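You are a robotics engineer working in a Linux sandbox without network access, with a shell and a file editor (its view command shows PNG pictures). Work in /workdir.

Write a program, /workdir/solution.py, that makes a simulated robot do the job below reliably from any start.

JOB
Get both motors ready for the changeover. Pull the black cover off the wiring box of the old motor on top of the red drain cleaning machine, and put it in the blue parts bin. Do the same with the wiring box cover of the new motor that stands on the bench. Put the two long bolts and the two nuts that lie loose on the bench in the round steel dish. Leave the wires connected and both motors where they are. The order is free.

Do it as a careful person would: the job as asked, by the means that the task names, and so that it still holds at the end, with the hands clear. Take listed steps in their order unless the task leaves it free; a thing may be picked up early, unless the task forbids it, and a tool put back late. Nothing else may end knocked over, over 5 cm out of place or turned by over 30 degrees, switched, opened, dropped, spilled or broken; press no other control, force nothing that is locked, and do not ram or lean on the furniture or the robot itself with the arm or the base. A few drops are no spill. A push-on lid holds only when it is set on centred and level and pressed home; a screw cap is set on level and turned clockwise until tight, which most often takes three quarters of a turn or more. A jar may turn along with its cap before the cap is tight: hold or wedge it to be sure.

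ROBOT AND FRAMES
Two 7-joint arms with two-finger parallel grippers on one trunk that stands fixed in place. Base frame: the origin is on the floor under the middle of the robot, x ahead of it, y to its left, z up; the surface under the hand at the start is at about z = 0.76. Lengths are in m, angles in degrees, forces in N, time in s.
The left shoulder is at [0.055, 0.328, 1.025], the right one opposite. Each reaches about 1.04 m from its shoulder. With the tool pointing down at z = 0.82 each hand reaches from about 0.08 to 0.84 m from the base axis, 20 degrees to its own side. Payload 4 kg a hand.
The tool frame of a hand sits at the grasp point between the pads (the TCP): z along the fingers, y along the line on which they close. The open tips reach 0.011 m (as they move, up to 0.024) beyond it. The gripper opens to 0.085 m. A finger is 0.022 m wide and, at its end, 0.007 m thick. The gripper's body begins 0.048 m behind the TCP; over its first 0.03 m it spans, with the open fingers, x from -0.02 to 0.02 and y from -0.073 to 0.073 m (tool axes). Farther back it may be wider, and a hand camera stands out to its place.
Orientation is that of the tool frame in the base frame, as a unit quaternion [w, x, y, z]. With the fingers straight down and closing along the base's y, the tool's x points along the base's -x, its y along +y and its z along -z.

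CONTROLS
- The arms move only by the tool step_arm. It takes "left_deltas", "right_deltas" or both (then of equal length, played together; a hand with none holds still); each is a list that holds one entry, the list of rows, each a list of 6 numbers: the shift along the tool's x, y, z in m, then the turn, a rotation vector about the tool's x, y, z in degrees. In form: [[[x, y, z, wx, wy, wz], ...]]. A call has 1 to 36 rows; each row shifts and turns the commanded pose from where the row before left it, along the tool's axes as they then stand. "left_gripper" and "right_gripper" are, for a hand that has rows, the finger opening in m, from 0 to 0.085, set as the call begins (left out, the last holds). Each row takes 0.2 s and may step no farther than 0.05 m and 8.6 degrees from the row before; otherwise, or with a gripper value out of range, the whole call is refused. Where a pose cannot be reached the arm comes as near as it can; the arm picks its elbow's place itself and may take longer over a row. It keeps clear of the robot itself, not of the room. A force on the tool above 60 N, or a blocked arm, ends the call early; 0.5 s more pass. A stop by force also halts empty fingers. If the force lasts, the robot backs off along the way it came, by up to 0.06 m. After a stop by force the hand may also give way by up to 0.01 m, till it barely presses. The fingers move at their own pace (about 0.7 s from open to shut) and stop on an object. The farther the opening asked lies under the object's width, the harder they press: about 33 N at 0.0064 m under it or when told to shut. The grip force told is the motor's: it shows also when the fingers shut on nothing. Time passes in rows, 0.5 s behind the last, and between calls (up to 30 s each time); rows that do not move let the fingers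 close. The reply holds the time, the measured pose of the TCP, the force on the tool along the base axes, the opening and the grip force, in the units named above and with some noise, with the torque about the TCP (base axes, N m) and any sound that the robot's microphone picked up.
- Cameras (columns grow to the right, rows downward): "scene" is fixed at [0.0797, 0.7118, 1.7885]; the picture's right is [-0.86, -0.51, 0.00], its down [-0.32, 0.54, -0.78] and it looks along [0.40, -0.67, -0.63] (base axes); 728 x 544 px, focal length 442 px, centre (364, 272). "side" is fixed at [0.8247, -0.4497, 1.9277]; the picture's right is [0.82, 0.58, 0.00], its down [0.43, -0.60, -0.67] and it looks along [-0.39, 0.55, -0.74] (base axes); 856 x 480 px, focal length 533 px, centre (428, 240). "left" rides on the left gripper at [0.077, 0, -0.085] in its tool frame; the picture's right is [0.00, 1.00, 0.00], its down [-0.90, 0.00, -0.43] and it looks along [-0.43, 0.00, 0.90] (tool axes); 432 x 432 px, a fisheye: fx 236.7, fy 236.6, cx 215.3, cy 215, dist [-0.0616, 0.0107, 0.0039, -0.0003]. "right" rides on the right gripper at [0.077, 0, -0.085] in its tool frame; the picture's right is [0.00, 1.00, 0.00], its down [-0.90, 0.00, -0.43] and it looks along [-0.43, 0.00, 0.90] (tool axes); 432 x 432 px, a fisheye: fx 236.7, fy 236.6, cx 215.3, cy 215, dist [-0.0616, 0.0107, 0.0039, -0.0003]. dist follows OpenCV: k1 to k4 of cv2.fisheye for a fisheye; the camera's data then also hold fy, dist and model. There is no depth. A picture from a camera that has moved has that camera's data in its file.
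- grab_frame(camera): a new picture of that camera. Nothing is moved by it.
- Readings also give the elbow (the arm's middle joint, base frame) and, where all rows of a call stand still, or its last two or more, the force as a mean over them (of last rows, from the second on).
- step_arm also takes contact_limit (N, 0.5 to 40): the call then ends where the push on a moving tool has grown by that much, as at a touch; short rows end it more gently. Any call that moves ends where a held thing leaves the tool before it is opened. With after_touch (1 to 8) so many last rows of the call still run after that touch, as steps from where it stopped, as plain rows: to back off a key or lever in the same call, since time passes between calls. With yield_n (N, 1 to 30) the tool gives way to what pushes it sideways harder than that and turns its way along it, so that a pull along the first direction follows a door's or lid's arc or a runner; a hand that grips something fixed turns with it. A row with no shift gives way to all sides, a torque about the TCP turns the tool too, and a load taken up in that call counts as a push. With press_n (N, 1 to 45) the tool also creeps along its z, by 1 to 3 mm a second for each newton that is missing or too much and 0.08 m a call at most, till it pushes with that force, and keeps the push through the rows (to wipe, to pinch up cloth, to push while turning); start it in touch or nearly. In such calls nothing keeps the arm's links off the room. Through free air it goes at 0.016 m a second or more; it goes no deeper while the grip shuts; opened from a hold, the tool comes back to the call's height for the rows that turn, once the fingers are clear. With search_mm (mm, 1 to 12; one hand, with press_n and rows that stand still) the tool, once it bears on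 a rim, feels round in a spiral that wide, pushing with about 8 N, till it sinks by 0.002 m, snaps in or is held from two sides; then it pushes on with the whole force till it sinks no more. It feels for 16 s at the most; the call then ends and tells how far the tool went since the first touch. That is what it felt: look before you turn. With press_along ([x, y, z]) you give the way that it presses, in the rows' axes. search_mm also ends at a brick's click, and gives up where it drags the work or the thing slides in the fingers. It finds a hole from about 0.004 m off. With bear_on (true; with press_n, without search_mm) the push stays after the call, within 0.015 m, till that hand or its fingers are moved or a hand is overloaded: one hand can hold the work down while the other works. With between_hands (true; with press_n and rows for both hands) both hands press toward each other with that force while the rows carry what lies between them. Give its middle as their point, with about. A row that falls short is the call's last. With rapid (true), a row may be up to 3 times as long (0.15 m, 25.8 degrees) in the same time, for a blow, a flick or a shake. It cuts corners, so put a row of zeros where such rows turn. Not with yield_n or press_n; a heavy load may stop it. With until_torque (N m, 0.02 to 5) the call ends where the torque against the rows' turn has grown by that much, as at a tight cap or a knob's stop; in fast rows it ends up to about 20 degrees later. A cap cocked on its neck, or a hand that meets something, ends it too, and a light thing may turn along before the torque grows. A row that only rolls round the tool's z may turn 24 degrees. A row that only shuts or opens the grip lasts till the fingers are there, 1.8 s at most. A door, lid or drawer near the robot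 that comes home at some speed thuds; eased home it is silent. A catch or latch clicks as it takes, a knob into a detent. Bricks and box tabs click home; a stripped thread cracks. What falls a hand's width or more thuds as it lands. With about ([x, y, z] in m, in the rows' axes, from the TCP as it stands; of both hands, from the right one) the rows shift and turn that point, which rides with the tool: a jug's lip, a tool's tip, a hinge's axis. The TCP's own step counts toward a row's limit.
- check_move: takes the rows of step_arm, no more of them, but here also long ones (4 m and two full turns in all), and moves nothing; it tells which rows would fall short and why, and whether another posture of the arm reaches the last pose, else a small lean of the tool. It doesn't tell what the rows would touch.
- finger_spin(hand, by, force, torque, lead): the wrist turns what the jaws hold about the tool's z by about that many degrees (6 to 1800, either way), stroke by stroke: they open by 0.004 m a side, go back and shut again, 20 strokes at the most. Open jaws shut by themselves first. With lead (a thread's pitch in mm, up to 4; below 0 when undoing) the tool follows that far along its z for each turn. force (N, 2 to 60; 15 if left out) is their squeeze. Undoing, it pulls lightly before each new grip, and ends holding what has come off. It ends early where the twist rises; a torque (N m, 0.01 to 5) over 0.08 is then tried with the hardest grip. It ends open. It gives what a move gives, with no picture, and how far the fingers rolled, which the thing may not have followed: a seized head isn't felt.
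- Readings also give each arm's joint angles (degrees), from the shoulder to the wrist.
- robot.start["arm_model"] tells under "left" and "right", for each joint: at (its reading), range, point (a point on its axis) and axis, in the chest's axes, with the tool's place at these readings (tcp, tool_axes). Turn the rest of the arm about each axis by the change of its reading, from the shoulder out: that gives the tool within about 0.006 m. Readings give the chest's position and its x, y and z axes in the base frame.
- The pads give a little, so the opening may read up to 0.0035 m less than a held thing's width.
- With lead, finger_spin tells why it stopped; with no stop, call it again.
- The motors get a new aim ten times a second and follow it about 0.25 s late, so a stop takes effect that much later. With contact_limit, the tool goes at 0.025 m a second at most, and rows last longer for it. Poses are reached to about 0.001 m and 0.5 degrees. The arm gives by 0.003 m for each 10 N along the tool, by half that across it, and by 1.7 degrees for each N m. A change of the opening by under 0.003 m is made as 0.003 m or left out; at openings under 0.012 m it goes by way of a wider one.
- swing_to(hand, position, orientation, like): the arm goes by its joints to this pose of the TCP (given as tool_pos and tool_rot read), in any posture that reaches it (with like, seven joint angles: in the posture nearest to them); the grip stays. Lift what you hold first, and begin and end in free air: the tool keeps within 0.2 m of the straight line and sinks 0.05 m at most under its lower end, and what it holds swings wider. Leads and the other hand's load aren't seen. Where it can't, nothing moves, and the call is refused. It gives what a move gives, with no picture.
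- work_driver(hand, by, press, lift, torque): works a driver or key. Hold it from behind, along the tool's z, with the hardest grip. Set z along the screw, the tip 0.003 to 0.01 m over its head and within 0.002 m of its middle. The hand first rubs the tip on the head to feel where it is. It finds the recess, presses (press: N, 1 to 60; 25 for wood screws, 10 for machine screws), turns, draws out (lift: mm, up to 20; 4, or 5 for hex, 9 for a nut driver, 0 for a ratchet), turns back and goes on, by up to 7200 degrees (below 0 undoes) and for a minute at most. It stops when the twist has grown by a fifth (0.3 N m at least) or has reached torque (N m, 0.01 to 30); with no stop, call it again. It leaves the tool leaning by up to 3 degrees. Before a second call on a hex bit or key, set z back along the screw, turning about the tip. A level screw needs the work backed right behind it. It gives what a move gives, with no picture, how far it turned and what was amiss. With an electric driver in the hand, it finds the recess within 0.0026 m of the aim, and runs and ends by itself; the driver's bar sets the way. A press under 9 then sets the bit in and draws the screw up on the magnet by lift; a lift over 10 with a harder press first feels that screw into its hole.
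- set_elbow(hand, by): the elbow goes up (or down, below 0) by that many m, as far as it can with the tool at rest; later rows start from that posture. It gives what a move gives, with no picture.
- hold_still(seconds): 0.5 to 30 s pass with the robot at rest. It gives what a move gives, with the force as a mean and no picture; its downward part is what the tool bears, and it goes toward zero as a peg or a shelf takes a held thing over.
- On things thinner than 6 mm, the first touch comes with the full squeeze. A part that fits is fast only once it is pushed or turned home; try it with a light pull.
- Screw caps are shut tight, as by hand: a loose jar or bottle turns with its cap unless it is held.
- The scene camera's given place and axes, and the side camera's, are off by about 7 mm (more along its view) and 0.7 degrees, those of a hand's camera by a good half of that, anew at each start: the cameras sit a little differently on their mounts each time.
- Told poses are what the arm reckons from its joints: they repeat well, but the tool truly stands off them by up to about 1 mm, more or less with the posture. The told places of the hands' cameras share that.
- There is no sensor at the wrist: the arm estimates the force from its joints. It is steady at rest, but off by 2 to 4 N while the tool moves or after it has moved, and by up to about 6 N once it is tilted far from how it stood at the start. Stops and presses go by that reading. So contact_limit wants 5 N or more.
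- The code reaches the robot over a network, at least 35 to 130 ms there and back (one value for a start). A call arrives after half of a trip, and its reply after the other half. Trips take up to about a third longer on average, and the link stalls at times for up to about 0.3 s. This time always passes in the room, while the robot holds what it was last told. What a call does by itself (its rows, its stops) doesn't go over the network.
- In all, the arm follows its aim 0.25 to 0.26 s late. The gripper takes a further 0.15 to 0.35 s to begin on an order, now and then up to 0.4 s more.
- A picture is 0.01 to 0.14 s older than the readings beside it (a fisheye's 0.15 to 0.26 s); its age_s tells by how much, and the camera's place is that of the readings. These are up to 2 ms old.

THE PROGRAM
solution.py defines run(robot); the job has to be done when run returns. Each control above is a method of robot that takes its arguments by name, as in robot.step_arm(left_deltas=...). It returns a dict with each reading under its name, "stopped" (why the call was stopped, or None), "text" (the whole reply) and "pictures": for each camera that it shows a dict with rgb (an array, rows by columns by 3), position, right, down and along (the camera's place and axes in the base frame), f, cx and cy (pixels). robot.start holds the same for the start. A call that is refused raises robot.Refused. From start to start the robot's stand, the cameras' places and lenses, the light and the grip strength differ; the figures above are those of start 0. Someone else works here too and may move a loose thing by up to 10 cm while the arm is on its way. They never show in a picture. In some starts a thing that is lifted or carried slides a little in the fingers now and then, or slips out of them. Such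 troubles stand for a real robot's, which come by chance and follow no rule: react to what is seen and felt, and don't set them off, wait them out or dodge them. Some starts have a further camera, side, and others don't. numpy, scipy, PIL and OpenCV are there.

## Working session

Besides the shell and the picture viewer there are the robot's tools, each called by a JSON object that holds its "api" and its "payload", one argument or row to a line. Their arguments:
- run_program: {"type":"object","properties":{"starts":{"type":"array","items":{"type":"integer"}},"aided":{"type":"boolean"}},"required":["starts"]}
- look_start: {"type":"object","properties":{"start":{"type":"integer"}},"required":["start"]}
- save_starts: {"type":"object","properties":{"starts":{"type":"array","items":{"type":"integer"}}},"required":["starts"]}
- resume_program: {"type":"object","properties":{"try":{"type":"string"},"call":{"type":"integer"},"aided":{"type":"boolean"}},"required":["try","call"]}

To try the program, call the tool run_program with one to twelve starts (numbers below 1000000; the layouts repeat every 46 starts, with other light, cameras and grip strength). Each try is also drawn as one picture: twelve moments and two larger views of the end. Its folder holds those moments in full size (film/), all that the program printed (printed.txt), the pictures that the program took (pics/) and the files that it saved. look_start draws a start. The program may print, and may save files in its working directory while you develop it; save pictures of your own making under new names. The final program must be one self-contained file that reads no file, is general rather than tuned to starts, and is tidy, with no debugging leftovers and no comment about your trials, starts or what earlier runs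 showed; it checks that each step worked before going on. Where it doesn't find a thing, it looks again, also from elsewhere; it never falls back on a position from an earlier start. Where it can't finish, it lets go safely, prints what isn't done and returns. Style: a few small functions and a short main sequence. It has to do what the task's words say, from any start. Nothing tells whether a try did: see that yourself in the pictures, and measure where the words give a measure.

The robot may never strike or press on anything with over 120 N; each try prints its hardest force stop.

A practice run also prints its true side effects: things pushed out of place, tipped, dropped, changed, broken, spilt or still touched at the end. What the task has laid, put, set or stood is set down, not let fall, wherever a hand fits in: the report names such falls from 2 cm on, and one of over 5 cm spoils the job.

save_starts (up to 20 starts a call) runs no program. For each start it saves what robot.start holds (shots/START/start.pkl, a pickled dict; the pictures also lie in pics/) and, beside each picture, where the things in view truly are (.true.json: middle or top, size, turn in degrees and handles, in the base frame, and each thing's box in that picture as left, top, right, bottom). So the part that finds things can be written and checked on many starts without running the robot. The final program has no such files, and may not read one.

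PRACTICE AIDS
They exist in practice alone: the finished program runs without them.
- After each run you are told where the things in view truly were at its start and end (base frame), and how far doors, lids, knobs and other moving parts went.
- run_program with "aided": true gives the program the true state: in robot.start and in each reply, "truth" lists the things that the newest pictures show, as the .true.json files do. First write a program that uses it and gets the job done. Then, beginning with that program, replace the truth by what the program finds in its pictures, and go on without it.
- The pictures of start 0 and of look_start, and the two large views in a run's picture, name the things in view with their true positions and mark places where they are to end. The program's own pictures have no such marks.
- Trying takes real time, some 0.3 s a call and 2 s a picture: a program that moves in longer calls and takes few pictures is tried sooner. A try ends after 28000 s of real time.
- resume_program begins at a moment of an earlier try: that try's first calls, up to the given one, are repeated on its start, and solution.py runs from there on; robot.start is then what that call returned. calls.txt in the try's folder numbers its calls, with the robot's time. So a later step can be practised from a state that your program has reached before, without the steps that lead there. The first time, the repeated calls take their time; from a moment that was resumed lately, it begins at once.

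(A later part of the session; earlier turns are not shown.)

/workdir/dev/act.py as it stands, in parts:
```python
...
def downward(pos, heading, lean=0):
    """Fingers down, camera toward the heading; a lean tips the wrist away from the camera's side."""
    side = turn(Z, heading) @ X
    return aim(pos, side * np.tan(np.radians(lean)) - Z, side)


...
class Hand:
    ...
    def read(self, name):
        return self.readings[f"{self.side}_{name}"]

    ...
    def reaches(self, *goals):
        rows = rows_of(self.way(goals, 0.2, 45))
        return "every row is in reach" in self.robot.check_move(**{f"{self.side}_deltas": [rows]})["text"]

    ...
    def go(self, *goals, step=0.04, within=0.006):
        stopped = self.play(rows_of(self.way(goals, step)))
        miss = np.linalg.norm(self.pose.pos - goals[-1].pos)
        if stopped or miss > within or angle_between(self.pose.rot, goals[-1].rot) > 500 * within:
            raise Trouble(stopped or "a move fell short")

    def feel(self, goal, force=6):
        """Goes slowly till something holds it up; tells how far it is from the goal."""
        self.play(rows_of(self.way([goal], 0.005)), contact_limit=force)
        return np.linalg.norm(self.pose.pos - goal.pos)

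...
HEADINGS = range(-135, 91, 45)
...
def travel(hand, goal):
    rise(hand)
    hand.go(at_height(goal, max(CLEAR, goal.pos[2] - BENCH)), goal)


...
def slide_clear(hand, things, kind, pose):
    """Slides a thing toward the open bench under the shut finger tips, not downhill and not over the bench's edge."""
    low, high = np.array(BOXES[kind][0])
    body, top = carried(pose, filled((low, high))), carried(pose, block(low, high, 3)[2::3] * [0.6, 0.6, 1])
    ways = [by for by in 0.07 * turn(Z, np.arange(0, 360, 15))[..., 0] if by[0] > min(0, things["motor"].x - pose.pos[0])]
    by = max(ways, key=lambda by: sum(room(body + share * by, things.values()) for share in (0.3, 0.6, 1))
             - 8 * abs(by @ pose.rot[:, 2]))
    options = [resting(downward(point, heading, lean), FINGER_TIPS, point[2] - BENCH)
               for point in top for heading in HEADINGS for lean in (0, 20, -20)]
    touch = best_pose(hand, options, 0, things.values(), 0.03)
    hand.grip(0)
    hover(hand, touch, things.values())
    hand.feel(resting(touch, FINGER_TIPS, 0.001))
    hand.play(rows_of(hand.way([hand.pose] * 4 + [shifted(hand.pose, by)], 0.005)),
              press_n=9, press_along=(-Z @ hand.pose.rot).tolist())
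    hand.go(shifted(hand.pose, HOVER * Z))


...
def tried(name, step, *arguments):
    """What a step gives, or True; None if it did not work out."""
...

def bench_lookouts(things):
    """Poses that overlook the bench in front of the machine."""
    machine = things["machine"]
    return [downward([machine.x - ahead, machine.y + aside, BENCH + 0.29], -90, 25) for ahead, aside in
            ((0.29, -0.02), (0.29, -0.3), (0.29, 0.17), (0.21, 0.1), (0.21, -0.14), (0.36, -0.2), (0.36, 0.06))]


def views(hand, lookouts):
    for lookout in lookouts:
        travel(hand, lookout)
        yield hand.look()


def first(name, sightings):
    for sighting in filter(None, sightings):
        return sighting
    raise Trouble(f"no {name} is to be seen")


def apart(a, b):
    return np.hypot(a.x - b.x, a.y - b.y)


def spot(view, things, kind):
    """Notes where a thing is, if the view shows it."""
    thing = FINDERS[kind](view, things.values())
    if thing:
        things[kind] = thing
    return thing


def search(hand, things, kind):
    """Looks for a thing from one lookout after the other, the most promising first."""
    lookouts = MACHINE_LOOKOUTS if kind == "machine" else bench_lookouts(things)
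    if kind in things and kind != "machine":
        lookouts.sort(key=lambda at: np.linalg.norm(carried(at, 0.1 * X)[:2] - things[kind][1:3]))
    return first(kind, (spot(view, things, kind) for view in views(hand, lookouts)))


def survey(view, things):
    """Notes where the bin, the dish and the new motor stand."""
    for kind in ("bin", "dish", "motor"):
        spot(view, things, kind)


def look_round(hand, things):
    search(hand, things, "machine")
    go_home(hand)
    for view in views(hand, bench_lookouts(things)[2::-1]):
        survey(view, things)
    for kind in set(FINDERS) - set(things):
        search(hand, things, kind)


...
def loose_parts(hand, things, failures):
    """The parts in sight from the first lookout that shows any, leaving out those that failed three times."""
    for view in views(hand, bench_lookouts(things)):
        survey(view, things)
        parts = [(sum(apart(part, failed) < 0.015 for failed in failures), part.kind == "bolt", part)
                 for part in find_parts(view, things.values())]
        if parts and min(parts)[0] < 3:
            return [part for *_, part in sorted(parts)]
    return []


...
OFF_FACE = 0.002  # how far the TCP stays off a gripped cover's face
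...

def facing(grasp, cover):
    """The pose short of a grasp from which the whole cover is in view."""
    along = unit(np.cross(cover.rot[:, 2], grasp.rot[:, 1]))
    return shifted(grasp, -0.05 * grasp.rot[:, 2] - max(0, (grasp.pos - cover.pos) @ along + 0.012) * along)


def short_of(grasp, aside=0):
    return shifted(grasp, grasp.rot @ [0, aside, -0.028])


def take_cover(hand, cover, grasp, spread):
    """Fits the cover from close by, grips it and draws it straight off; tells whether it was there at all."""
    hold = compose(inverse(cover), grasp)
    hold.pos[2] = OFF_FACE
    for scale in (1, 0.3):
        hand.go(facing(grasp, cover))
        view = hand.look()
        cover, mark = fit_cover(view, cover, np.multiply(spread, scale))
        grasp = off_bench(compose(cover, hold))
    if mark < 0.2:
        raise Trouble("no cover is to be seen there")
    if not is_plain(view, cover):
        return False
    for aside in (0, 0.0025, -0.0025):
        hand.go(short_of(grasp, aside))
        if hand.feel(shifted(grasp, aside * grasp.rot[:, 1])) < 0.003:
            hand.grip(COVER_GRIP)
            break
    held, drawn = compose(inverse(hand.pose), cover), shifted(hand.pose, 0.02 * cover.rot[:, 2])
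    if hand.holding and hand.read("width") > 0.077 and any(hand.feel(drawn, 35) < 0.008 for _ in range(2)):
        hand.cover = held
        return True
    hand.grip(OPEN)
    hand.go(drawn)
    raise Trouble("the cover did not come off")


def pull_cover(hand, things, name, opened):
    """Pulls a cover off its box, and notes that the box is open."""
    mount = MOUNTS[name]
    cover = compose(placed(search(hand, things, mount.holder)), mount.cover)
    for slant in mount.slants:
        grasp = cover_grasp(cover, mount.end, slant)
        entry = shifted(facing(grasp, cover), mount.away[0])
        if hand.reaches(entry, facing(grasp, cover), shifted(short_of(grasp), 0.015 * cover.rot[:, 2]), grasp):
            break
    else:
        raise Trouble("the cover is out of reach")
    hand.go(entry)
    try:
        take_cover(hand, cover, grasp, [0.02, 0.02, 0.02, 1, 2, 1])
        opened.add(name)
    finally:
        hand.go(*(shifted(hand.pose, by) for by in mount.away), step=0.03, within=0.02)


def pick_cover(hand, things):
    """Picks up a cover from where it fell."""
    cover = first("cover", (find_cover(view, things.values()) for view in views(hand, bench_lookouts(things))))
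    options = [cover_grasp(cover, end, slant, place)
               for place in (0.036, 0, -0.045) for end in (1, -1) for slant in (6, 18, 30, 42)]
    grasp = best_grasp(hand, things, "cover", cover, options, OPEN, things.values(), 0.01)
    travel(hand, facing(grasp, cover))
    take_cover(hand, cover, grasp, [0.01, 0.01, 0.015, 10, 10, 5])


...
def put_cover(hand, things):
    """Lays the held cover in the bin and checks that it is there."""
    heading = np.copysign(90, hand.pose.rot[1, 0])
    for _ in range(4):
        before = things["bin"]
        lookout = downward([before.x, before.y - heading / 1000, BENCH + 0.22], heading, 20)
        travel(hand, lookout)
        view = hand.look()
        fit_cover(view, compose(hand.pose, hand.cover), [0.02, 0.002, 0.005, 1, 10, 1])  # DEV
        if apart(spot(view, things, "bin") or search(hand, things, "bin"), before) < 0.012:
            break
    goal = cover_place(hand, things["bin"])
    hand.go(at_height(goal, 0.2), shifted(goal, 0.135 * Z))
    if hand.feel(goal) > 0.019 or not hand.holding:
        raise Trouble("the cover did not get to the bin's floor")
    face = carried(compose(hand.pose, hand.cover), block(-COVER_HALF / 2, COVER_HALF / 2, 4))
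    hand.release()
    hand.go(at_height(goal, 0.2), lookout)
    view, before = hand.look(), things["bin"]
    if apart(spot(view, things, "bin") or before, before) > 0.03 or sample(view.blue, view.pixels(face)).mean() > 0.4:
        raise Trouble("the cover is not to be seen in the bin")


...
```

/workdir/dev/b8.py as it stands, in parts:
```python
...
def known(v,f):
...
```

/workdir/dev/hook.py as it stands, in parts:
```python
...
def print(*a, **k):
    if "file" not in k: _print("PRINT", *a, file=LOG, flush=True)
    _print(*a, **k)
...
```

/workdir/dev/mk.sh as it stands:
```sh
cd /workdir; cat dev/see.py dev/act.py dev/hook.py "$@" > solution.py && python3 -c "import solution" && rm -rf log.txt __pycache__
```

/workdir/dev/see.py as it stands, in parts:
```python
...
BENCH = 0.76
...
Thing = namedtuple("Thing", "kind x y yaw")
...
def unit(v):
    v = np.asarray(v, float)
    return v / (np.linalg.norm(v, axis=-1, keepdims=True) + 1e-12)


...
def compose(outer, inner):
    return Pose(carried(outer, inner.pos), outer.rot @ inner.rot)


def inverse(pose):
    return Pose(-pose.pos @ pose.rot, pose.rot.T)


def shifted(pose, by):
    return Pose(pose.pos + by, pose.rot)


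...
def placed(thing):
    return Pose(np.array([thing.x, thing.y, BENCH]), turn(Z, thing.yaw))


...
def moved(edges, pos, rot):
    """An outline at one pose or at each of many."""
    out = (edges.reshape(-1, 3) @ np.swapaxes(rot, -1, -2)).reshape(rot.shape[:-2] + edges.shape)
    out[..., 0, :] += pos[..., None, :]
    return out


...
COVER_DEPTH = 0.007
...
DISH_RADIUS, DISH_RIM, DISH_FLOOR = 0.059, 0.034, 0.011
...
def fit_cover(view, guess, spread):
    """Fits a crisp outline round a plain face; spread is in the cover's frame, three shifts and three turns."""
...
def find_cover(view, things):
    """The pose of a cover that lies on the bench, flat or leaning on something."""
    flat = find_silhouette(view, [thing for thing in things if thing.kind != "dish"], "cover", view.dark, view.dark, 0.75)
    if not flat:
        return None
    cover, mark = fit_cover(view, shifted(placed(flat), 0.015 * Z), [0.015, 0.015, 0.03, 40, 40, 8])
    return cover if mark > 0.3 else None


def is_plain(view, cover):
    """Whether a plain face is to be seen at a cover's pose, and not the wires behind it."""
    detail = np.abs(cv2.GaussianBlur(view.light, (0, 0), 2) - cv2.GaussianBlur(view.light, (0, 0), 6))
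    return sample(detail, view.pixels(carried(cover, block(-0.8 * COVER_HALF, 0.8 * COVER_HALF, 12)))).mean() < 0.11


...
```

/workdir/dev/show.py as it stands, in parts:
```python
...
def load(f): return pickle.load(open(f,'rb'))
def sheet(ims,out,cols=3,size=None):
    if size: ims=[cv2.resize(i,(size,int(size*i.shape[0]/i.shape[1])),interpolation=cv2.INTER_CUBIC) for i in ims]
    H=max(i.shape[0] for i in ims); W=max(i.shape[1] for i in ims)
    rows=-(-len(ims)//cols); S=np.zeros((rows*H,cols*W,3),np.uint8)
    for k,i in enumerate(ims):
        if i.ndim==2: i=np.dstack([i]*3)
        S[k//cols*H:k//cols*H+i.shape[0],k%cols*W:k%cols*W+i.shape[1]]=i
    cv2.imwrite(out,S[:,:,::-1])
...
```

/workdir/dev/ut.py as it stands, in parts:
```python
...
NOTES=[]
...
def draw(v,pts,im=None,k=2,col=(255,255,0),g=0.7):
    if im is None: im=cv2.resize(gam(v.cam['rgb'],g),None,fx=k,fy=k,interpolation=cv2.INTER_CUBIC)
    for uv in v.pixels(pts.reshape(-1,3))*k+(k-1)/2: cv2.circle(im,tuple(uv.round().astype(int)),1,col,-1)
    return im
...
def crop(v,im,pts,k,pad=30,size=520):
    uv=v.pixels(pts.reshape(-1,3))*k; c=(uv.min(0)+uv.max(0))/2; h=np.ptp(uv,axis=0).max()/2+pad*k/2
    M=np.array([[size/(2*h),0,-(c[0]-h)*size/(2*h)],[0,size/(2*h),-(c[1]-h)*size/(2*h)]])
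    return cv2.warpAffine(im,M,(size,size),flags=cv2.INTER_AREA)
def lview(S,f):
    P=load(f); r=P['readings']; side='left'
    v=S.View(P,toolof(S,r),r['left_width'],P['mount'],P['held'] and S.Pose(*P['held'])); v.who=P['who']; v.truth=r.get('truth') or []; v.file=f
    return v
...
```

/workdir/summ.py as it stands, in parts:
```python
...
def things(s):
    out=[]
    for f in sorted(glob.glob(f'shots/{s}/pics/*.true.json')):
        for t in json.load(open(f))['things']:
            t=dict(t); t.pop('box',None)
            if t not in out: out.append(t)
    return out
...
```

```bash
cd /workdir; python3 - <<'EOF'
s=open('dev/see.py').read()
old=s[s.index('    cover, mark = fit_cover(view, shifted(placed(flat), 0.015 * Z)'):s.index('def is_plain')]
new='''    fits = (fit_cover(view, shifted(placed(flat), height * Z), [0.015, 0.015, 1.5 * height, tilt, tilt, 8])
            for height, tilt in ((COVER_DEPTH, 3), (0.02, 40)))
    cover, mark = max(fits, key=lambda fit: fit[1])
    return cover if mark > 0.3 else None


'''
s=s.replace(old,new)
open('dev/see.py','w').write(s)

s=open('dev/act.py').read()
s=s.replace('''for point in top for heading in HEADINGS for lean in (0, 20, -20)]''','''for point in top for heading in HEADINGS for lean in (0, 20, -20, 40)]''')
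s=s.replace('''def facing(grasp, cover):
    """The pose short of a grasp from which the whole cover is in view."""
    along = unit(np.cross(cover.rot[:, 2], grasp.rot[:, 1]))
    return shifted(grasp, -0.05 * grasp.rot[:, 2] - max(0, (grasp.pos - cover.pos) @ along + 0.012) * along)


def short_of(grasp, aside=0):
    return shifted(grasp, grasp.rot @ [0, aside, -0.028])


def take_cover(hand, cover, grasp, spread):
    """Fits the cover from close by, grips it and draws it straight off; tells whether it was there at all."""
    hold = compose(inverse(cover), grasp)
    hold.pos[2] = OFF_FACE
    for scale in (1, 0.3):
        hand.go(facing(grasp, cover))
''','''def short_of(grasp, gap=0.028, aside=0):
    return shifted(grasp, grasp.rot @ [0, aside, -gap])


def take_cover(hand, cover, grasp, vantage, spread):
    """Fits the cover from close by, grips it and draws it straight off; tells whether it was there at all."""
    hold, vantage = compose(inverse(cover), grasp), compose(inverse(cover), vantage)
    hold.pos[2] = OFF_FACE
    for scale in (1, 0.3):
        hand.go(compose(cover, vantage))
''')
s=s.replace("hand.go(short_of(grasp, aside))","hand.go(short_of(grasp, aside=aside))")
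s=s.replace('''        entry = shifted(facing(grasp, cover), mount.away[0])
        if hand.reaches(entry, facing(grasp, cover), shifted''','''        vantage = shifted(short_of(grasp, 0.05), -0.048 * mount.end * cover.rot[:, 0])
        entry = shifted(vantage, mount.away[0])
        if hand.reaches(entry, vantage, shifted''')
s=s.replace("take_cover(hand, cover, grasp, [0.02, 0.02, 0.02, 1, 2, 1])","take_cover(hand, cover, grasp, vantage, [0.02, 0.02, 0.02, 1, 2, 1])")
s=s.replace('''    cover = first("cover", (find_cover(view, things.values()) for view in views(hand, bench_lookouts(things))))
''','''    cover = first("cover", (find_cover(view, things.values()) for view in surveys(hand, things)))
''')
s=s.replace('''    travel(hand, facing(grasp, cover))
    take_cover(hand, cover, grasp, [0.01, 0.01, 0.015, 10, 10, 5])''','''    travel(hand, short_of(grasp, 0.06))
    take_cover(hand, cover, grasp, short_of(grasp, 0.06), [0.01, 0.01, 0.015, 10, 10, 5])''')
s=s.replace('''def survey(view, things):
    """Notes where the bin, the dish and the new motor stand."""
    for kind in ("bin", "dish", "motor"):
        spot(view, things, kind)
''','''def surveys(hand, things, order=slice(None)):
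    """Views of the bench; each also renews the places of the bin, the dish and the new motor."""
    for view in views(hand, bench_lookouts(things)[order]):
        for kind in ("bin", "dish", "motor"):
            spot(view, things, kind)
        yield view
''')
s=s.replace('''    for view in views(hand, bench_lookouts(things)[2::-1]):
        survey(view, things)
''','''    list(surveys(hand, things, slice(2, None, -1)))
''')
s=s.replace('''    for view in views(hand, bench_lookouts(things)):
        survey(view, things)
        parts =''','''    for view in surveys(hand, things):
        parts =''')
s=s.replace('''        if apart(spot(view, things, "bin") or search(hand, things, "bin"), before) < 0.012:
            break
    goal = cover_place''','''        if apart(spot(view, things, "bin") or tried("bin", search, hand, things, "bin") or before, before) < 0.012:
            break
    goal = cover_place''')
s=s.replace("if hand.feel(goal) > 0.019 or","if hand.feel(goal) > 0.04 or")
open('dev/act.py','w').write(s)
EOF
sh dev/mk.sh; cat dev/e5.py
```

```text
from b8 import *
def one(f):
    v=lview(S,f); K=known(v,f); NOTES.clear()
    for k in ('bin','dish','motor'):
        if k not in K:
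            r=getattr(S,'find_'+k)(v,list(K.values()))
            if r: K[k]=r
    r=S.find_cover(v,list(K.values()))
    T=[(t['name'][:3],t['centre'],t['yaw'],t.get('tilt')) for t in v.truth if 'box cover' in t['name'] and 'centre' in t and t['centre'][2]<0.85]
    N=[np.round(n[2:],2) for n in NOTES if n[0]=='cover']
    if r is None: return (f[5:-4],None,N,T) if T or N else None
    return f[5:-4],r.pos,np.degrees(np.arccos(r.rot[2,2])).round(),N,T
if __name__=='__main__':
    fs=[];seen=set()
    for f in sorted(sum((glob.glob(f'runs/{p}*/p[0-9]*.pkl') for p in sys.argv[1:]),[])):
        P=load(f); r=P['readings']
        key=(f[:-8],tuple(np.round(r['left_tool_pos'],2)),str([t['centre'] for t in r.get('truth',[]) if 'box cover' in t['name'] and 'centre' in t]))
        if ('search<pick_cover' in P['who'] or 'first<pick_cover' in P['who']) and key not in seen: fs.append(f); seen.add(key)
    for r in Pool(2).map(one,fs):
        if r: print(*r)
```

```bash
cd /workdir; cat dev/b8.py | head -30; cat > dev/f3.py <<'EOF'
from b8 import *
def one(f):
    v=lview(S,f); K=known(v,f); NOTES.clear(); out=[]
    st=int(f.split('start')[1].split('/')[0])%46
    L=st%5 if st<30 else {30:1,31:2,34:2,32:3,35:3}.get(st,4)
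    d=np.array([(0,0),(.05,.1),(.1,.05),(.05,0),(.05,.05)][L])
    N={'bin':(.37,.2),'dish':(.34,-.12),'motor':(.318,-.325)}
    K={k:S.Thing(k,*(d+p),0) for k,p in N.items()}; K['machine']=S.Thing('machine',*(d+(.686,.107)),-6)
    for k in ('bin','dish','motor'):
        r=getattr(S,'find_'+k)(v,list(K.values()))
        if r:
            e=np.hypot(r.x-K[k].x,r.y-K[k].y); K[k]=r
            if e>0.012: out.append((k,round(float(e),3),round(r.yaw)))
    r=S.find_cover(v,list(K.values()))
    T=[(t['name'][:3],t['centre'],t['yaw'],t.get('tilt')) for t in v.truth if 'box cover' in t['name'] and 'centre' in t and t['centre'][2]<0.85]
    N=[round(float(n[2]),2) for n in NOTES if n[0]=='cover']
    if r is None: return (f[5:-4],out,None,N,T) if N or out else None
    return f[5:-4],out,r.pos,np.degrees(np.arccos(r.rot[2,2])).round(),N,T
if __name__=='__main__':
    fs=[];seen=set()
    for f in sorted(sum((glob.glob(f'runs/{p}*/p[0-9]*.pkl') for p in sys.argv[1:]),[])):
        P=load(f); r=P['readings']
        key=(f[:-8],tuple(np.round(r['left_tool_pos'],2)),str([t['centre'] for t in r.get('truth',[]) if 'box cover' in t['name'] and 'centre' in t]))
        if ('search<pick_cover' in P['who'] or 'first<pick_cover' in P['who']) and key not in seen: fs.append(f); seen.add(key)
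    print(len(fs))
    for r in Pool(2).map(one,fs):
        if r: print(*r)
EOF
time python3 dev/f3.py 02
```

```text
from ut import *
import see as S; use(S)
from multiprocessing import Pool
cv2.setNumThreads(1)
def known(v,f):
    st=int(f.split('start')[1].split('/')[0]); out={}
    for t in v.truth:
        if 'centre' not in t: continue
        c=t['centre']
        if t['name']=='bolt bin': out['bin']=S.Thing('bin',c[0],c[1],t['yaw']+90)
        if t['name']=='steel parts dish': out['dish']=S.Thing('dish',c[0],c[1],0)
        if t['name']=='new motor': out['motor']=S.Thing('motor',c[0]-0.094,c[1]+0.004,t['yaw']+90)
    for l in open(f[:-8]+'log.txt'):
        if 'LOOK p001' in l:
            import re
            m=re.search(r'new cover \[([-\d.]+), ([-\d.]+)',l)
            if m and 'motor' not in out: out['motor']=S.Thing('motor',float(m.group(1)),float(m.group(2)),0)
        if l.startswith('    machine'):
            x,y,a=map(float,l.split('[')[1].split(']')[0].split()); out['machine']=S.Thing('machine',x,y,a); break
    return out
def one(f):
    v=lview(S,f); K=known(v,f); out=[]
    if v.tool.rot[2,2]>-0.85: return out
    for k in sys.argv[2:]:
        NOTES.clear(); t0=time.time()
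        r=getattr(S,'find_'+k)(v,[K['machine']])
        m=max([n[2] for n in NOTES],default=0)
        out.append((k,f,r,np.array(K[k][1:3]) if k in K else np.array([9,9]),m,v.eye,time.time()-t0))
    return out
def files(pat,who):
96
020_start15/p008 [('motor', 0.309, 21)] None [0.85, 0.07, 0.27] [('old', [0.558, -0.095, 0.768], 112.0, 174)]
020_start15/p014 [('motor', 0.309, 22)] None [0.85, 0.03, 0.23] [('old', [0.558, -0.095, 0.768], 112.0, 174)]
020_start22/p032 [('motor', 0.02, 10)] None [] []
020_start23/p008 [('motor', 0.458, 1)] [ 0.396 -0.41   0.819] 35.0 [0.88, 0.03, 0.71] [('old', [0.63, 0.08, 0.763], 90.0, 0)]
020_start23/p014 [('dish', 0.016, 0), ('motor', 0.458, 2)] [ 0.321 -0.221  0.761] 1.0 [0.89, 0.97, 0.48, 0.47] [('old', [0.63, 0.08, 0.763], 90.0, 0)]
022_start15/p029 [] [ 0.406 -0.069  0.779] 29.0 [0.95, 0.28, 0.48] [('old', [0.406, -0.07, 0.781], 141.0, 27)]
022_start15/p030 [] [ 0.407 -0.07   0.782] 23.0 [0.96, 0.31, 0.48] [('old', [0.407, -0.069, 0.781], 140.0, 26)]
022_start19/p028 [('dish', 0.067, 0)] [ 0.408 -0.088  0.79 ] 24.0 [0.94, 0.23, 0.44] [('new', [0.407, -0.088, 0.791], -110.0, 23)]
022_start19/p031 [('dish', 0.068, 0)] None [] [('new', [0.632, 0.205, 0.763], -98.0, 0)]
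022_start19/p032 [('dish', 0.069, 0)] None [] []
022_start19/p033 [('dish', 0.069, 0)] [0.632 0.204 0.763] 2.0 [0.98, 0.6, 0.57] [('new', [0.632, 0.205, 0.763], -98.0, 0)]
022_start19/p034 [('dish', 0.068, 0)] None [] [('new', [0.603, 0.153, 0.763], -97.0, 0)]
022_start19/p036 [('dish', 0.069, 0)] [0.604 0.152 0.762] 2.0 [1.0, 0.48, 0.45] [('new', [0.603, 0.153, 0.763], -97.0, 0)]
022_start19/p037 [('dish', 0.068, 0)] None [0.98] [('new', [0.603, 0.153, 0.763], -97.0, 0)]
022_start19/p038 [('dish', 0.069, 0)] None [] []
022_start19/p039 [('dish', 0.069, 0)] None [] [('new', [0.603, 0.153, 0.763], -97.0, 0)]
022_start19/p048 [('dish', 0.068, 0)] [0.442 0.132 0.765] 4.0 [0.99, 0.64, 0.63] [('old', [0.443, 0.133, 0.763], -179.0, 0), ('new', [0.37, 0.248, 0.767], -174.0, 180)]
022_start19/p049 [('dish', 0.067, 0)] [0.44  0.103 0.765] 3.0 [0.97, 0.62, 0.62] [('old', [0.44, 0.103, 0.763], -174.0, 0), ('new', [0.37, 0.248, 0.767], -174.0, 180)]
022_start19/p050 [('dish', 0.068, 0)] [0.46  0.064 0.767] 3.0 [0.98, 0.66, 0.66] [('old', [0.46, 0.064, 0.763], -170.0, 0), ('new', [0.37, 0.248, 0.767], -174.0, 180)]
023_start22/p061 [] [0.569 0.037 0.768] 2.0 [0.98, 0.76, 0.74] [('new', [0.571, 0.038, 0.763], -32.0, 180), ('old', [0.468, 0.26, 0.767], 88.0, 180)]
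025_start27/p034 [] [0.677 0.066 0.778] 14.0 [0.98, 0.34, 0.44] [('old', [0.471, 0.248, 0.767], -89.0, 0), ('new', [0.671, 0.067, 0.78], -28.0, 14)]
025_start27/p037 [('motor', 0.421, 14)] None [0.87, 0.05, 0.28] [('old', [0.471, 0.248, 0.767], -89.0, 0), ('new', [0.628, 0.105, 0.763], -77.0, 0)]
025_start27/p040 [] [0.624 0.119 0.763] 4.0 [0.97, 0.67, 0.66] [('old', [0.471, 0.248, 0.767], -89.0, 0), ('new', [0.623, 0.119, 0.763], -90.0, 0)]
026_start15/p013 [] [ 0.348 -0.116  0.793] 5.0 [0.82, 0.21, 0.4] [('new', [0.372, 0.196, 0.767], -91.0, 0), ('old', [0.348, -0.115, 0.797], 134.0, 0)]
026_start15/p014 [] [ 0.395 -0.14   0.794] 23.0 [0.94, 0.15, 0.44] [('new', [0.372, 0.196, 0.767], -91.0, 0), ('old', [0.396, -0.142, 0.792], 128.0, 24)]
026_start15/p017 [] [ 0.326 -0.01   0.778] 9.0 [0.98, 0.71, 0.74] [('new', [0.372, 0.196, 0.767], -91.0, 0), ('old', [0.326, -0.01, 0.773], -167.0, 172)]
026_start15/p020 [] [ 0.478 -0.089  0.776] 8.0 [0.99, 0.68, 0.76] [('new', [0.372, 0.196, 0.767], -91.0, 0), ('old', [0.479, -0.09, 0.771], -17.0, 172)]
026_start15/p023 [] [0.545 0.125 0.766] 2.0 [0.98, 0.58, 0.55] [('new', [0.371, 0.196, 0.767], -91.0, 0), ('old', [0.545, 0.126, 0.763], -92.0, 180)]
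026_start15/p024 [] [0.553 0.124 0.787] 35.0 [0.99, 0.47, 0.56] [('new', [0.385, 0.197, 0.767], -92.0, 0), ('old', [0.545, 0.126, 0.763], -92.0, 180)]
026_start15/p025 [] [0.545 0.125 0.766] 1.0 [0.98, 0.74, 0.72] [('new', [0.38, 0.237, 0.767], -81.0, 0), ('old', [0.545, 0.126, 0.763], -92.0, 180)]
026_start22/p008 [] None [0.98] [('new', [0.686, 0.178, 0.763], -89.0, 0)]
026_start22/p010 [] [0.684 0.177 0.762] 2.0 [0.97, 0.68, 0.59] [('new', [0.686, 0.178, 0.763], -89.0, 0)]
026_start22/p013 [] [0.67  0.237 0.763] 3.0 [0.97, 0.72, 0.69] [('new', [0.672, 0.237, 0.763], -90.0, 0)]
026_start22/p016 [] [ 0.454 -0.081  0.797] 12.0 [0.79, 0.25, 0.33] [('new', [0.451, -0.073, 0.797], -65.0, 0)]
026_start22/p017 [] [ 0.498 -0.007  0.781] 23.0 [0.96, 0.5, 0.63] [('new', [0.499, -0.005, 0.78], -59.0, 26)]
026_start22/p020 [] [ 0.498 -0.008  0.782] 24.0 [0.95, 0.5, 0.65] [('new', [0.499, -0.006, 0.781], -57.0, 26)]
026_start22/p023 [] [ 0.498 -0.008  0.783] 24.0 [0.96, 0.46, 0.65] [('new', [0.498, -0.007, 0.781], -56.0, 26)]
026_start22/p029 [] [ 0.499 -0.015  0.782] 23.0 [0.96, 0.49, 0.63] [('new', [0.5, -0.013, 0.781], -50.0, 27), ('old', [0.645, 0.21, 0.763], 107.0, 0)]
026_start22/p032 [('motor', 0.366, 104)] None [0.85, 0.06, 0.27] [('new', [0.498, 0.117, 0.773], 15.0, 14), ('old', [0.645, 0.21, 0.763], 107.0, 0)]
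026_start22/p033 [] [0.453 0.087 0.778] 10.0 [0.99, 0.55, 0.58] [('new', [0.453, 0.088, 0.771], 15.0, 7), ('old', [0.645, 0.21, 0.763], 107.0, 0)]
026_start22/p036 [] [ 0.506 -0.042  0.79 ] 21.0 [0.98, 0.27, 0.51] [('new', [0.506, -0.04, 0.788], 56.0, 20), ('old', [0.645, 0.21, 0.763], 107.0, 0)]
026_start23/p008 [] [0.623 0.044 0.761] 3.0 [0.97, 0.61, 0.59] [('new', [0.623, 0.044, 0.763], -81.0, 0)]
026_start23/p009 [] [0.606 0.104 0.764] 2.0 [0.97, 0.64, 0.62] [('new', [0.607, 0.104, 0.763], -82.0, 0)]
026_start23/p014 [('bin', 0.022, 6)] None [] [('new', [0.673, 0.178, 0.783], 77.0, 156)]
026_start23/p015 [('bin', 0.023, 6), ('motor', 0.58, -14)] None [] [('new', [0.673, 0.178, 0.783], 77.0, 156)]
026_start23/p031 [] None [0.8, 0.2, 0.25] [('old', [0.401, -0.119, 0.797], 119.0, 0)]
026_start23/p032 [] None [0.83, 0.07, 0.28] [('old', [0.401, -0.119, 0.797], 119.0, 0)]
026_start23/p033 [('bin', 0.021, 7)] None [0.84, 0.21, 0.24] [('new', [0.673, 0.178, 0.783], 77.0, 156)]
026_start23/p034 [('bin', 0.023, 6), ('motor', 0.579, -15)] None [0.84, 0.27, 0.28] [('new', [0.673, 0.178, 0.783], 77.0, 156)]
026_start23/p035 [] None [0.82, 0.02, 0.23] [('old', [0.401, -0.119, 0.797], 119.0, 0)]
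026_start23/p036 [] None [0.85, 0.16, 0.29] [('old', [0.401, -0.119, 0.797], 119.0, 0)]
026_start23/p037 [('bin', 0.026, 6), ('dish', 0.408, 0)] None [0.82, 0.21, 0.26] [('old', [0.401, -0.119, 0.797], 119.0, 0), ('new', [0.673, 0.178, 0.783], 77.0, 156)]
026_start23/p038 [] [ 0.4   -0.118  0.795] 1.0 [0.81, 0.23, 0.33] [('old', [0.401, -0.119, 0.797], 119.0, 0), ('new', [0.673, 0.178, 0.783], 77.0, 156)]
real	0m55.192s
user	1m33.388s
sys	0m14.627s
```

```bash
cd /workdir; cat > dev/f4.py <<'EOF'
from b8 import *
ims=[]
for f in sys.argv[1:]:
    v=lview(S,f); K=known(v,f); NOTES.clear()
    r=S.find_cover(v,list(K.values())); print(NOTES)
    im=draw(v,S.moved(S.COVER_EDGES,*r)[:,0],k=3,col=(255,0,0),g=0.5) if r else None
    if r:
        pts=S.moved(S.COVER_EDGES,*r)[:,0]
        ims+=[crop(v,im,pts,3,40,480),crop(v,cv2.resize(gam(v.cam['rgb'],0.5),None,fx=3,fy=3,interpolation=cv2.INTER_CUBIC),pts,3,40,480)]
    else: ims+=[cv2.resize(gam(v.cam['rgb'],0.5),(480,480))]*2
sheet(ims,'v/a.png',4)
EOF
python3 dev/f4.py runs/026_start15/p024.pkl runs/026_start15/p023.pkl runs/026_start23/p031.pkl runs/026_start23/p015.pkl
```

```text
[('cover', array([  0.549,   0.127, -93.312]), np.float64(0.9875), np.float32(0.75), np.float64(0.9225157966166057)), ('cover', array([ 0.003, -0.005, -0.   ,  2.095, -1.11 ,  0.9  ]), np.float64(0.4712716042462443)), ('cover', array([  0.003,   0.009,   0.001, -39.058,   3.526,   2.474]), np.float64(0.5675030017455174))]
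[('cover', array([ 0.545,  0.128, 87.862]), np.float64(0.985), np.float32(0.75), np.float64(0.8925548515083314)), ('cover', array([-0.002,  0.001, -0.001, -1.277, -1.022, -0.351]), np.float64(0.583151699942902)), ('cover', array([ -0.003,  -0.003,  -0.022, -12.806, -14.506,   1.257]), np.float64(0.5470105753088887))]
[('cover', array([  0.403,  -0.126, -74.295]), np.float64(0.8), np.float32(1.0), np.float64(0.9016134729953922)), ('cover', array([ 0.008, -0.009,  0.002, -2.56 ,  3.614, 11.804]), np.float64(0.19724431153803046)), ('cover', array([ 0.004,  0.002,  0.012, -8.86 , 17.746,  7.171]), np.float64(0.24618142606493884))]
[('cover', array([ 0.68 ,  0.176, 75.137]), np.float64(0.9975), np.float32(1.0), np.float64(0.7668918120729651)), ('cover', array([ 0.   ,  0.008,  0.016, -4.273,  3.014, -0.221]), np.float64(0.32419121873462914)), ('cover', array([ -0.001,   0.009,   0.007, -19.765, -11.901,   1.499]), np.float64(0.5741546002514398))]
```

View /workdir/v/a.png

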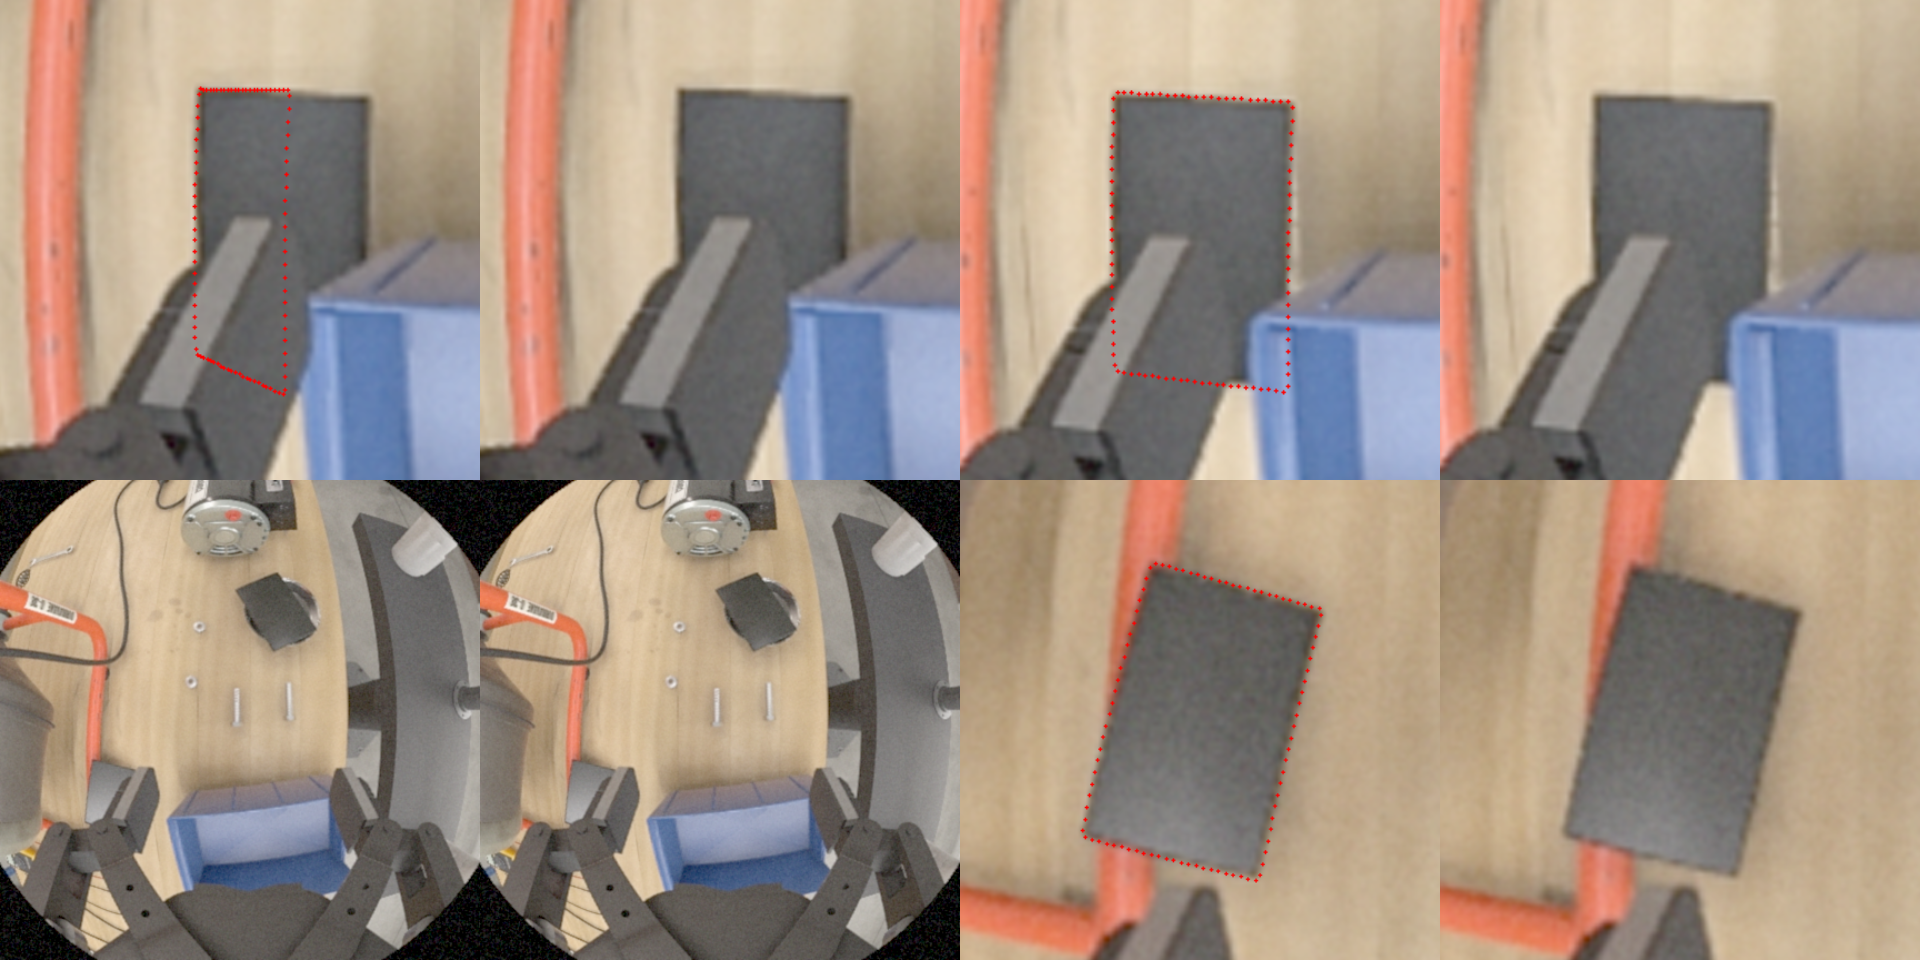

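```bash
cd /workdir; python3 - <<'EOF'
s=open('dev/see.py').read()
s=s.replace("[0.015, 0.015, 1.5 * height, tilt, tilt, 8])","[0.015, 0.015, 0.01, tilt, tilt, 15])")
s=s.replace("((COVER_DEPTH, 3), (0.02, 40))","((COVER_DEPTH, 3), (0.02, 35), (DISH_RIM + COVER_DEPTH, 10))")
open('dev/see.py','w').write(s)
s=open('dev/act.py').read()
s=s.replace('''def surveys(hand, things, order=slice(None)):
    """Views of the bench; each also renews the places of the bin, the dish and the new motor."""
    for view in views(hand, bench_lookouts(things)[order]):
        for kind in ("bin", "dish", "motor"):
''','''def surveys(hand, things, lookouts, kinds=("bin", "dish", "motor")):
    """Views from lookouts; each also renews the places of the things on the bench."""
    for view in views(hand, lookouts):
        for kind in kinds:
''')
s=s.replace("list(surveys(hand, things, slice(2, None, -1)))","list(surveys(hand, things, bench_lookouts(things)[2::-1]))")
s=s.replace("    for view in surveys(hand, things):\n","    for view in surveys(hand, things, bench_lookouts(things)):\n")
s=s.replace('''    cover = first("cover", (find_cover(view, things.values()) for view in surveys(hand, things)))
''','''    lookouts = bench_lookouts(things)
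    for _ in range(2):
        cover = first("cover", (find_cover(view, things.values()) for view in surveys(hand, things, lookouts, ["bin"])))
        lookouts.insert(0, lookout_at(min(cover.pos[0], things["machine"].x - 0.21), cover.pos[1] + 0.1))
''')
s=s.replace('''def bench_lookouts(things):
    """Poses that overlook the bench in front of the machine."""
    machine = things["machine"]
    return [downward([machine.x - ahead, machine.y + aside, BENCH + 0.29], -90, 25) for ahead, aside in
''','''def lookout_at(x, y):
    return downward([x, y, BENCH + 0.29], -90, 25)


def bench_lookouts(things):
    """Poses that overlook the bench in front of the machine."""
    return [lookout_at(things["machine"].x - ahead, things["machine"].y + aside) for ahead, aside in
''')
open('dev/act.py','w').write(s)
EOF
sed -i "s/for k in ('bin','dish','motor'):/for k in ('bin',):/" dev/f3.py; python3 dev/f3.py 02 | cut -c1-170
```

```text
96
020_start15/p008 [] [ 0.556 -0.092  0.772] 7.0 [0.99, 0.62, 0.66, 0.53] [('old', [0.558, -0.095, 0.768], 112.0, 174)]
020_start15/p014 [] [ 0.557 -0.093  0.77 ] 7.0 [0.99, 0.6, 0.63, 0.42] [('old', [0.558, -0.095, 0.768], 112.0, 174)]
020_start23/p008 [] [0.629 0.078 0.761] 1.0 [0.95, 0.67, 0.64, 0.31] [('old', [0.63, 0.08, 0.763], 90.0, 0)]
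020_start23/p014 [] [0.629 0.078 0.763] 2.0 [0.97, 0.95, 0.7, 0.66, 0.34] [('old', [0.63, 0.08, 0.763], 90.0, 0)]
022_start15/p029 [] [ 0.406 -0.069  0.785] 24.0 [0.95, 0.28, 0.5, 0.37] [('old', [0.406, -0.07, 0.781], 141.0, 27)]
022_start15/p030 [] [ 0.407 -0.069  0.783] 23.0 [0.96, 0.28, 0.48, 0.4] [('old', [0.407, -0.069, 0.781], 140.0, 26)]
022_start19/p028 [] [ 0.408 -0.088  0.794] 19.0 [0.94, 0.24, 0.4, 0.41] [('new', [0.407, -0.088, 0.791], -110.0, 23)]
022_start19/p033 [] [0.633 0.204 0.762] 2.0 [0.98, 0.6, 0.57, 0.25] [('new', [0.632, 0.205, 0.763], -98.0, 0)]
022_start19/p036 [] [0.603 0.153 0.763] 1.0 [1.0, 0.47, 0.4, 0.14] [('new', [0.603, 0.153, 0.763], -97.0, 0)]
022_start19/p037 [] None [0.98] [('new', [0.603, 0.153, 0.763], -97.0, 0)]
022_start19/p048 [] [0.443 0.132 0.766] 2.0 [0.99, 0.64, 0.63, 0.47] [('old', [0.443, 0.133, 0.763], -179.0, 0), ('new', [0.37, 0.248, 0.767], -174.0, 180)]
022_start19/p049 [] [0.44  0.103 0.767] 3.0 [0.97, 0.63, 0.61, 0.51] [('old', [0.44, 0.103, 0.763], -174.0, 0), ('new', [0.37, 0.248, 0.767], -174.0, 180)]
022_start19/p050 [] [0.461 0.064 0.768] 4.0 [0.98, 0.66, 0.66, 0.47] [('old', [0.46, 0.064, 0.763], -170.0, 0), ('new', [0.37, 0.248, 0.767], -174.0, 180)]
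023_start22/p061 [] [0.569 0.037 0.768] 2.0 [0.98, 0.76, 0.74, 0.46] [('new', [0.571, 0.038, 0.763], -32.0, 180), ('old', [0.468, 0.26, 0.767], 88.0, 180)]
025_start27/p034 [] [0.675 0.068 0.781] 13.0 [0.98, 0.35, 0.44, 0.41] [('old', [0.471, 0.248, 0.767], -89.0, 0), ('new', [0.671, 0.067, 0.78], -28.0, 14)]
025_start27/p037 [] [0.629 0.105 0.763] 2.0 [0.96, 0.67, 0.58, 0.33] [('old', [0.471, 0.248, 0.767], -89.0, 0), ('new', [0.628, 0.105, 0.763], -77.0, 0)]
025_start27/p040 [] [0.623 0.119 0.763] 2.0 [0.97, 0.68, 0.66, 0.4] [('old', [0.471, 0.248, 0.767], -89.0, 0), ('new', [0.623, 0.119, 0.763], -90.0, 0)]
026_start15/p013 [] [ 0.349 -0.114  0.798] 3.0 [0.82, 0.24, 0.36, 0.43] [('new', [0.372, 0.196, 0.767], -91.0, 0), ('old', [0.348, -0.115, 0.797], 134.0, 0)]
026_start15/p014 [] [ 0.395 -0.143  0.787] 23.0 [0.94, 0.16, 0.41, 0.26] [('new', [0.372, 0.196, 0.767], -91.0, 0), ('old', [0.396, -0.142, 0.792], 128.0, 24)]
026_start15/p017 [] [ 0.327 -0.01   0.777] 9.0 [0.98, 0.67, 0.74, 0.66] [('new', [0.372, 0.196, 0.767], -91.0, 0), ('old', [0.326, -0.01, 0.773], -167.0, 172)]
026_start15/p020 [] [ 0.478 -0.089  0.776] 8.0 [0.99, 0.66, 0.76, 0.67] [('new', [0.372, 0.196, 0.767], -91.0, 0), ('old', [0.479, -0.09, 0.771], -17.0, 172)]
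026_start15/p023 [] [0.545 0.126 0.766] 3.0 [0.98, 0.58, 0.57, 0.53] [('new', [0.371, 0.196, 0.767], -91.0, 0), ('old', [0.545, 0.126, 0.763], -92.0, 180)]
026_start15/p024 [] [0.554 0.124 0.786] 36.0 [0.99, 0.47, 0.56, 0.45] [('new', [0.385, 0.197, 0.767], -92.0, 0), ('old', [0.545, 0.126, 0.763], -92.0, 180)]
026_start15/p025 [] [0.545 0.125 0.766] 0.0 [0.98, 0.74, 0.72, 0.62] [('new', [0.38, 0.237, 0.767], -81.0, 0), ('old', [0.545, 0.126, 0.763], -92.0, 180)]
026_start22/p008 [] None [0.98] [('new', [0.686, 0.178, 0.763], -89.0, 0)]
026_start22/p010 [] [0.683 0.178 0.764] 1.0 [0.97, 0.68, 0.66, 0.34] [('new', [0.686, 0.178, 0.763], -89.0, 0)]
026_start22/p013 [] [0.669 0.237 0.764] 2.0 [0.97, 0.71, 0.7, 0.32] [('new', [0.672, 0.237, 0.763], -90.0, 0)]
026_start22/p016 [] [ 0.451 -0.073  0.802] 2.0 [0.79, 0.25, 0.39, 0.42] [('new', [0.451, -0.073, 0.797], -65.0, 0)]
026_start22/p017 [] [ 0.498 -0.007  0.78 ] 23.0 [0.96, 0.47, 0.62, 0.4] [('new', [0.499, -0.005, 0.78], -59.0, 26)]
026_start22/p020 [] [ 0.498 -0.007  0.784] 25.0 [0.95, 0.5, 0.66, 0.41] [('new', [0.499, -0.006, 0.781], -57.0, 26)]
026_start22/p023 [] [ 0.498 -0.008  0.784] 25.0 [0.96, 0.47, 0.65, 0.44] [('new', [0.498, -0.007, 0.781], -56.0, 26)]
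026_start22/p029 [] [ 0.498 -0.017  0.775] 21.0 [0.96, 0.45, 0.56, 0.47] [('new', [0.5, -0.013, 0.781], -50.0, 27), ('old', [0.645, 0.21, 0.763], 107.0, 0)]
026_start22/p032 [] [0.496 0.115 0.774] 9.0 [0.94, 0.55, 0.59, 0.42] [('new', [0.498, 0.117, 0.773], 15.0, 14), ('old', [0.645, 0.21, 0.763], 107.0, 0)]
026_start22/p033 [] [0.453 0.087 0.777] 9.0 [0.99, 0.55, 0.58, 0.46] [('new', [0.453, 0.088, 0.771], 15.0, 7), ('old', [0.645, 0.21, 0.763], 107.0, 0)]
026_start22/p036 [] [ 0.506 -0.042  0.789] 20.0 [0.98, 0.28, 0.51, 0.42] [('new', [0.506, -0.04, 0.788], 56.0, 20), ('old', [0.645, 0.21, 0.763], 107.0, 0)]
026_start23/p008 [] [0.623 0.044 0.762] 3.0 [0.97, 0.62, 0.57, 0.24] [('new', [0.623, 0.044, 0.763], -81.0, 0)]
026_start23/p009 [] [0.606 0.104 0.765] 4.0 [0.97, 0.64, 0.59, 0.51] [('new', [0.607, 0.104, 0.763], -82.0, 0)]
026_start23/p014 [('bin', 0.022, 6)] None [] [('new', [0.673, 0.178, 0.783], 77.0, 156)]
026_start23/p015 [('bin', 0.023, 6)] [0.671 0.178 0.785] 23.0 [0.99, 0.3, 0.57, 0.49] [('new', [0.673, 0.178, 0.783], 77.0, 156)]
026_start23/p031 [] [ 0.401 -0.115  0.801] 2.0 [0.8, 0.2, 0.32, 0.36] [('old', [0.401, -0.119, 0.797], 119.0, 0)]
026_start23/p032 [] [ 0.403 -0.119  0.8  ] 3.0 [0.83, 0.12, 0.28, 0.32] [('old', [0.401, -0.119, 0.797], 119.0, 0)]
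026_start23/p033 [('bin', 0.021, 7)] None [0.84, 0.24, 0.24, 0.21] [('new', [0.673, 0.178, 0.783], 77.0, 156)]
026_start23/p034 [('bin', 0.023, 6)] None [0.84, 0.99, 0.27, 0.28, 0.27] [('new', [0.673, 0.178, 0.783], 77.0, 156)]
026_start23/p035 [] None [0.82, 0.16, 0.22, 0.24] [('old', [0.401, -0.119, 0.797], 119.0, 0)]
026_start23/p036 [] [ 0.401 -0.119  0.798] 4.0 [0.85, 0.09, 0.27, 0.3] [('old', [0.401, -0.119, 0.797], 119.0, 0)]
026_start23/p037 [('bin', 0.026, 6)] None [0.82, 0.22, 0.26, 0.29] [('old', [0.401, -0.119, 0.797], 119.0, 0), ('new', [0.673, 0.178, 0.783], 77.0, 156)]
026_start23/p038 [] [ 0.401 -0.115  0.801] 2.0 [0.81, 0.22, 0.29, 0.35] [('old', [0.401, -0.119, 0.797], 119.0, 0), ('new', [0.673, 0.178, 0.783], 77.0, 156)]
```

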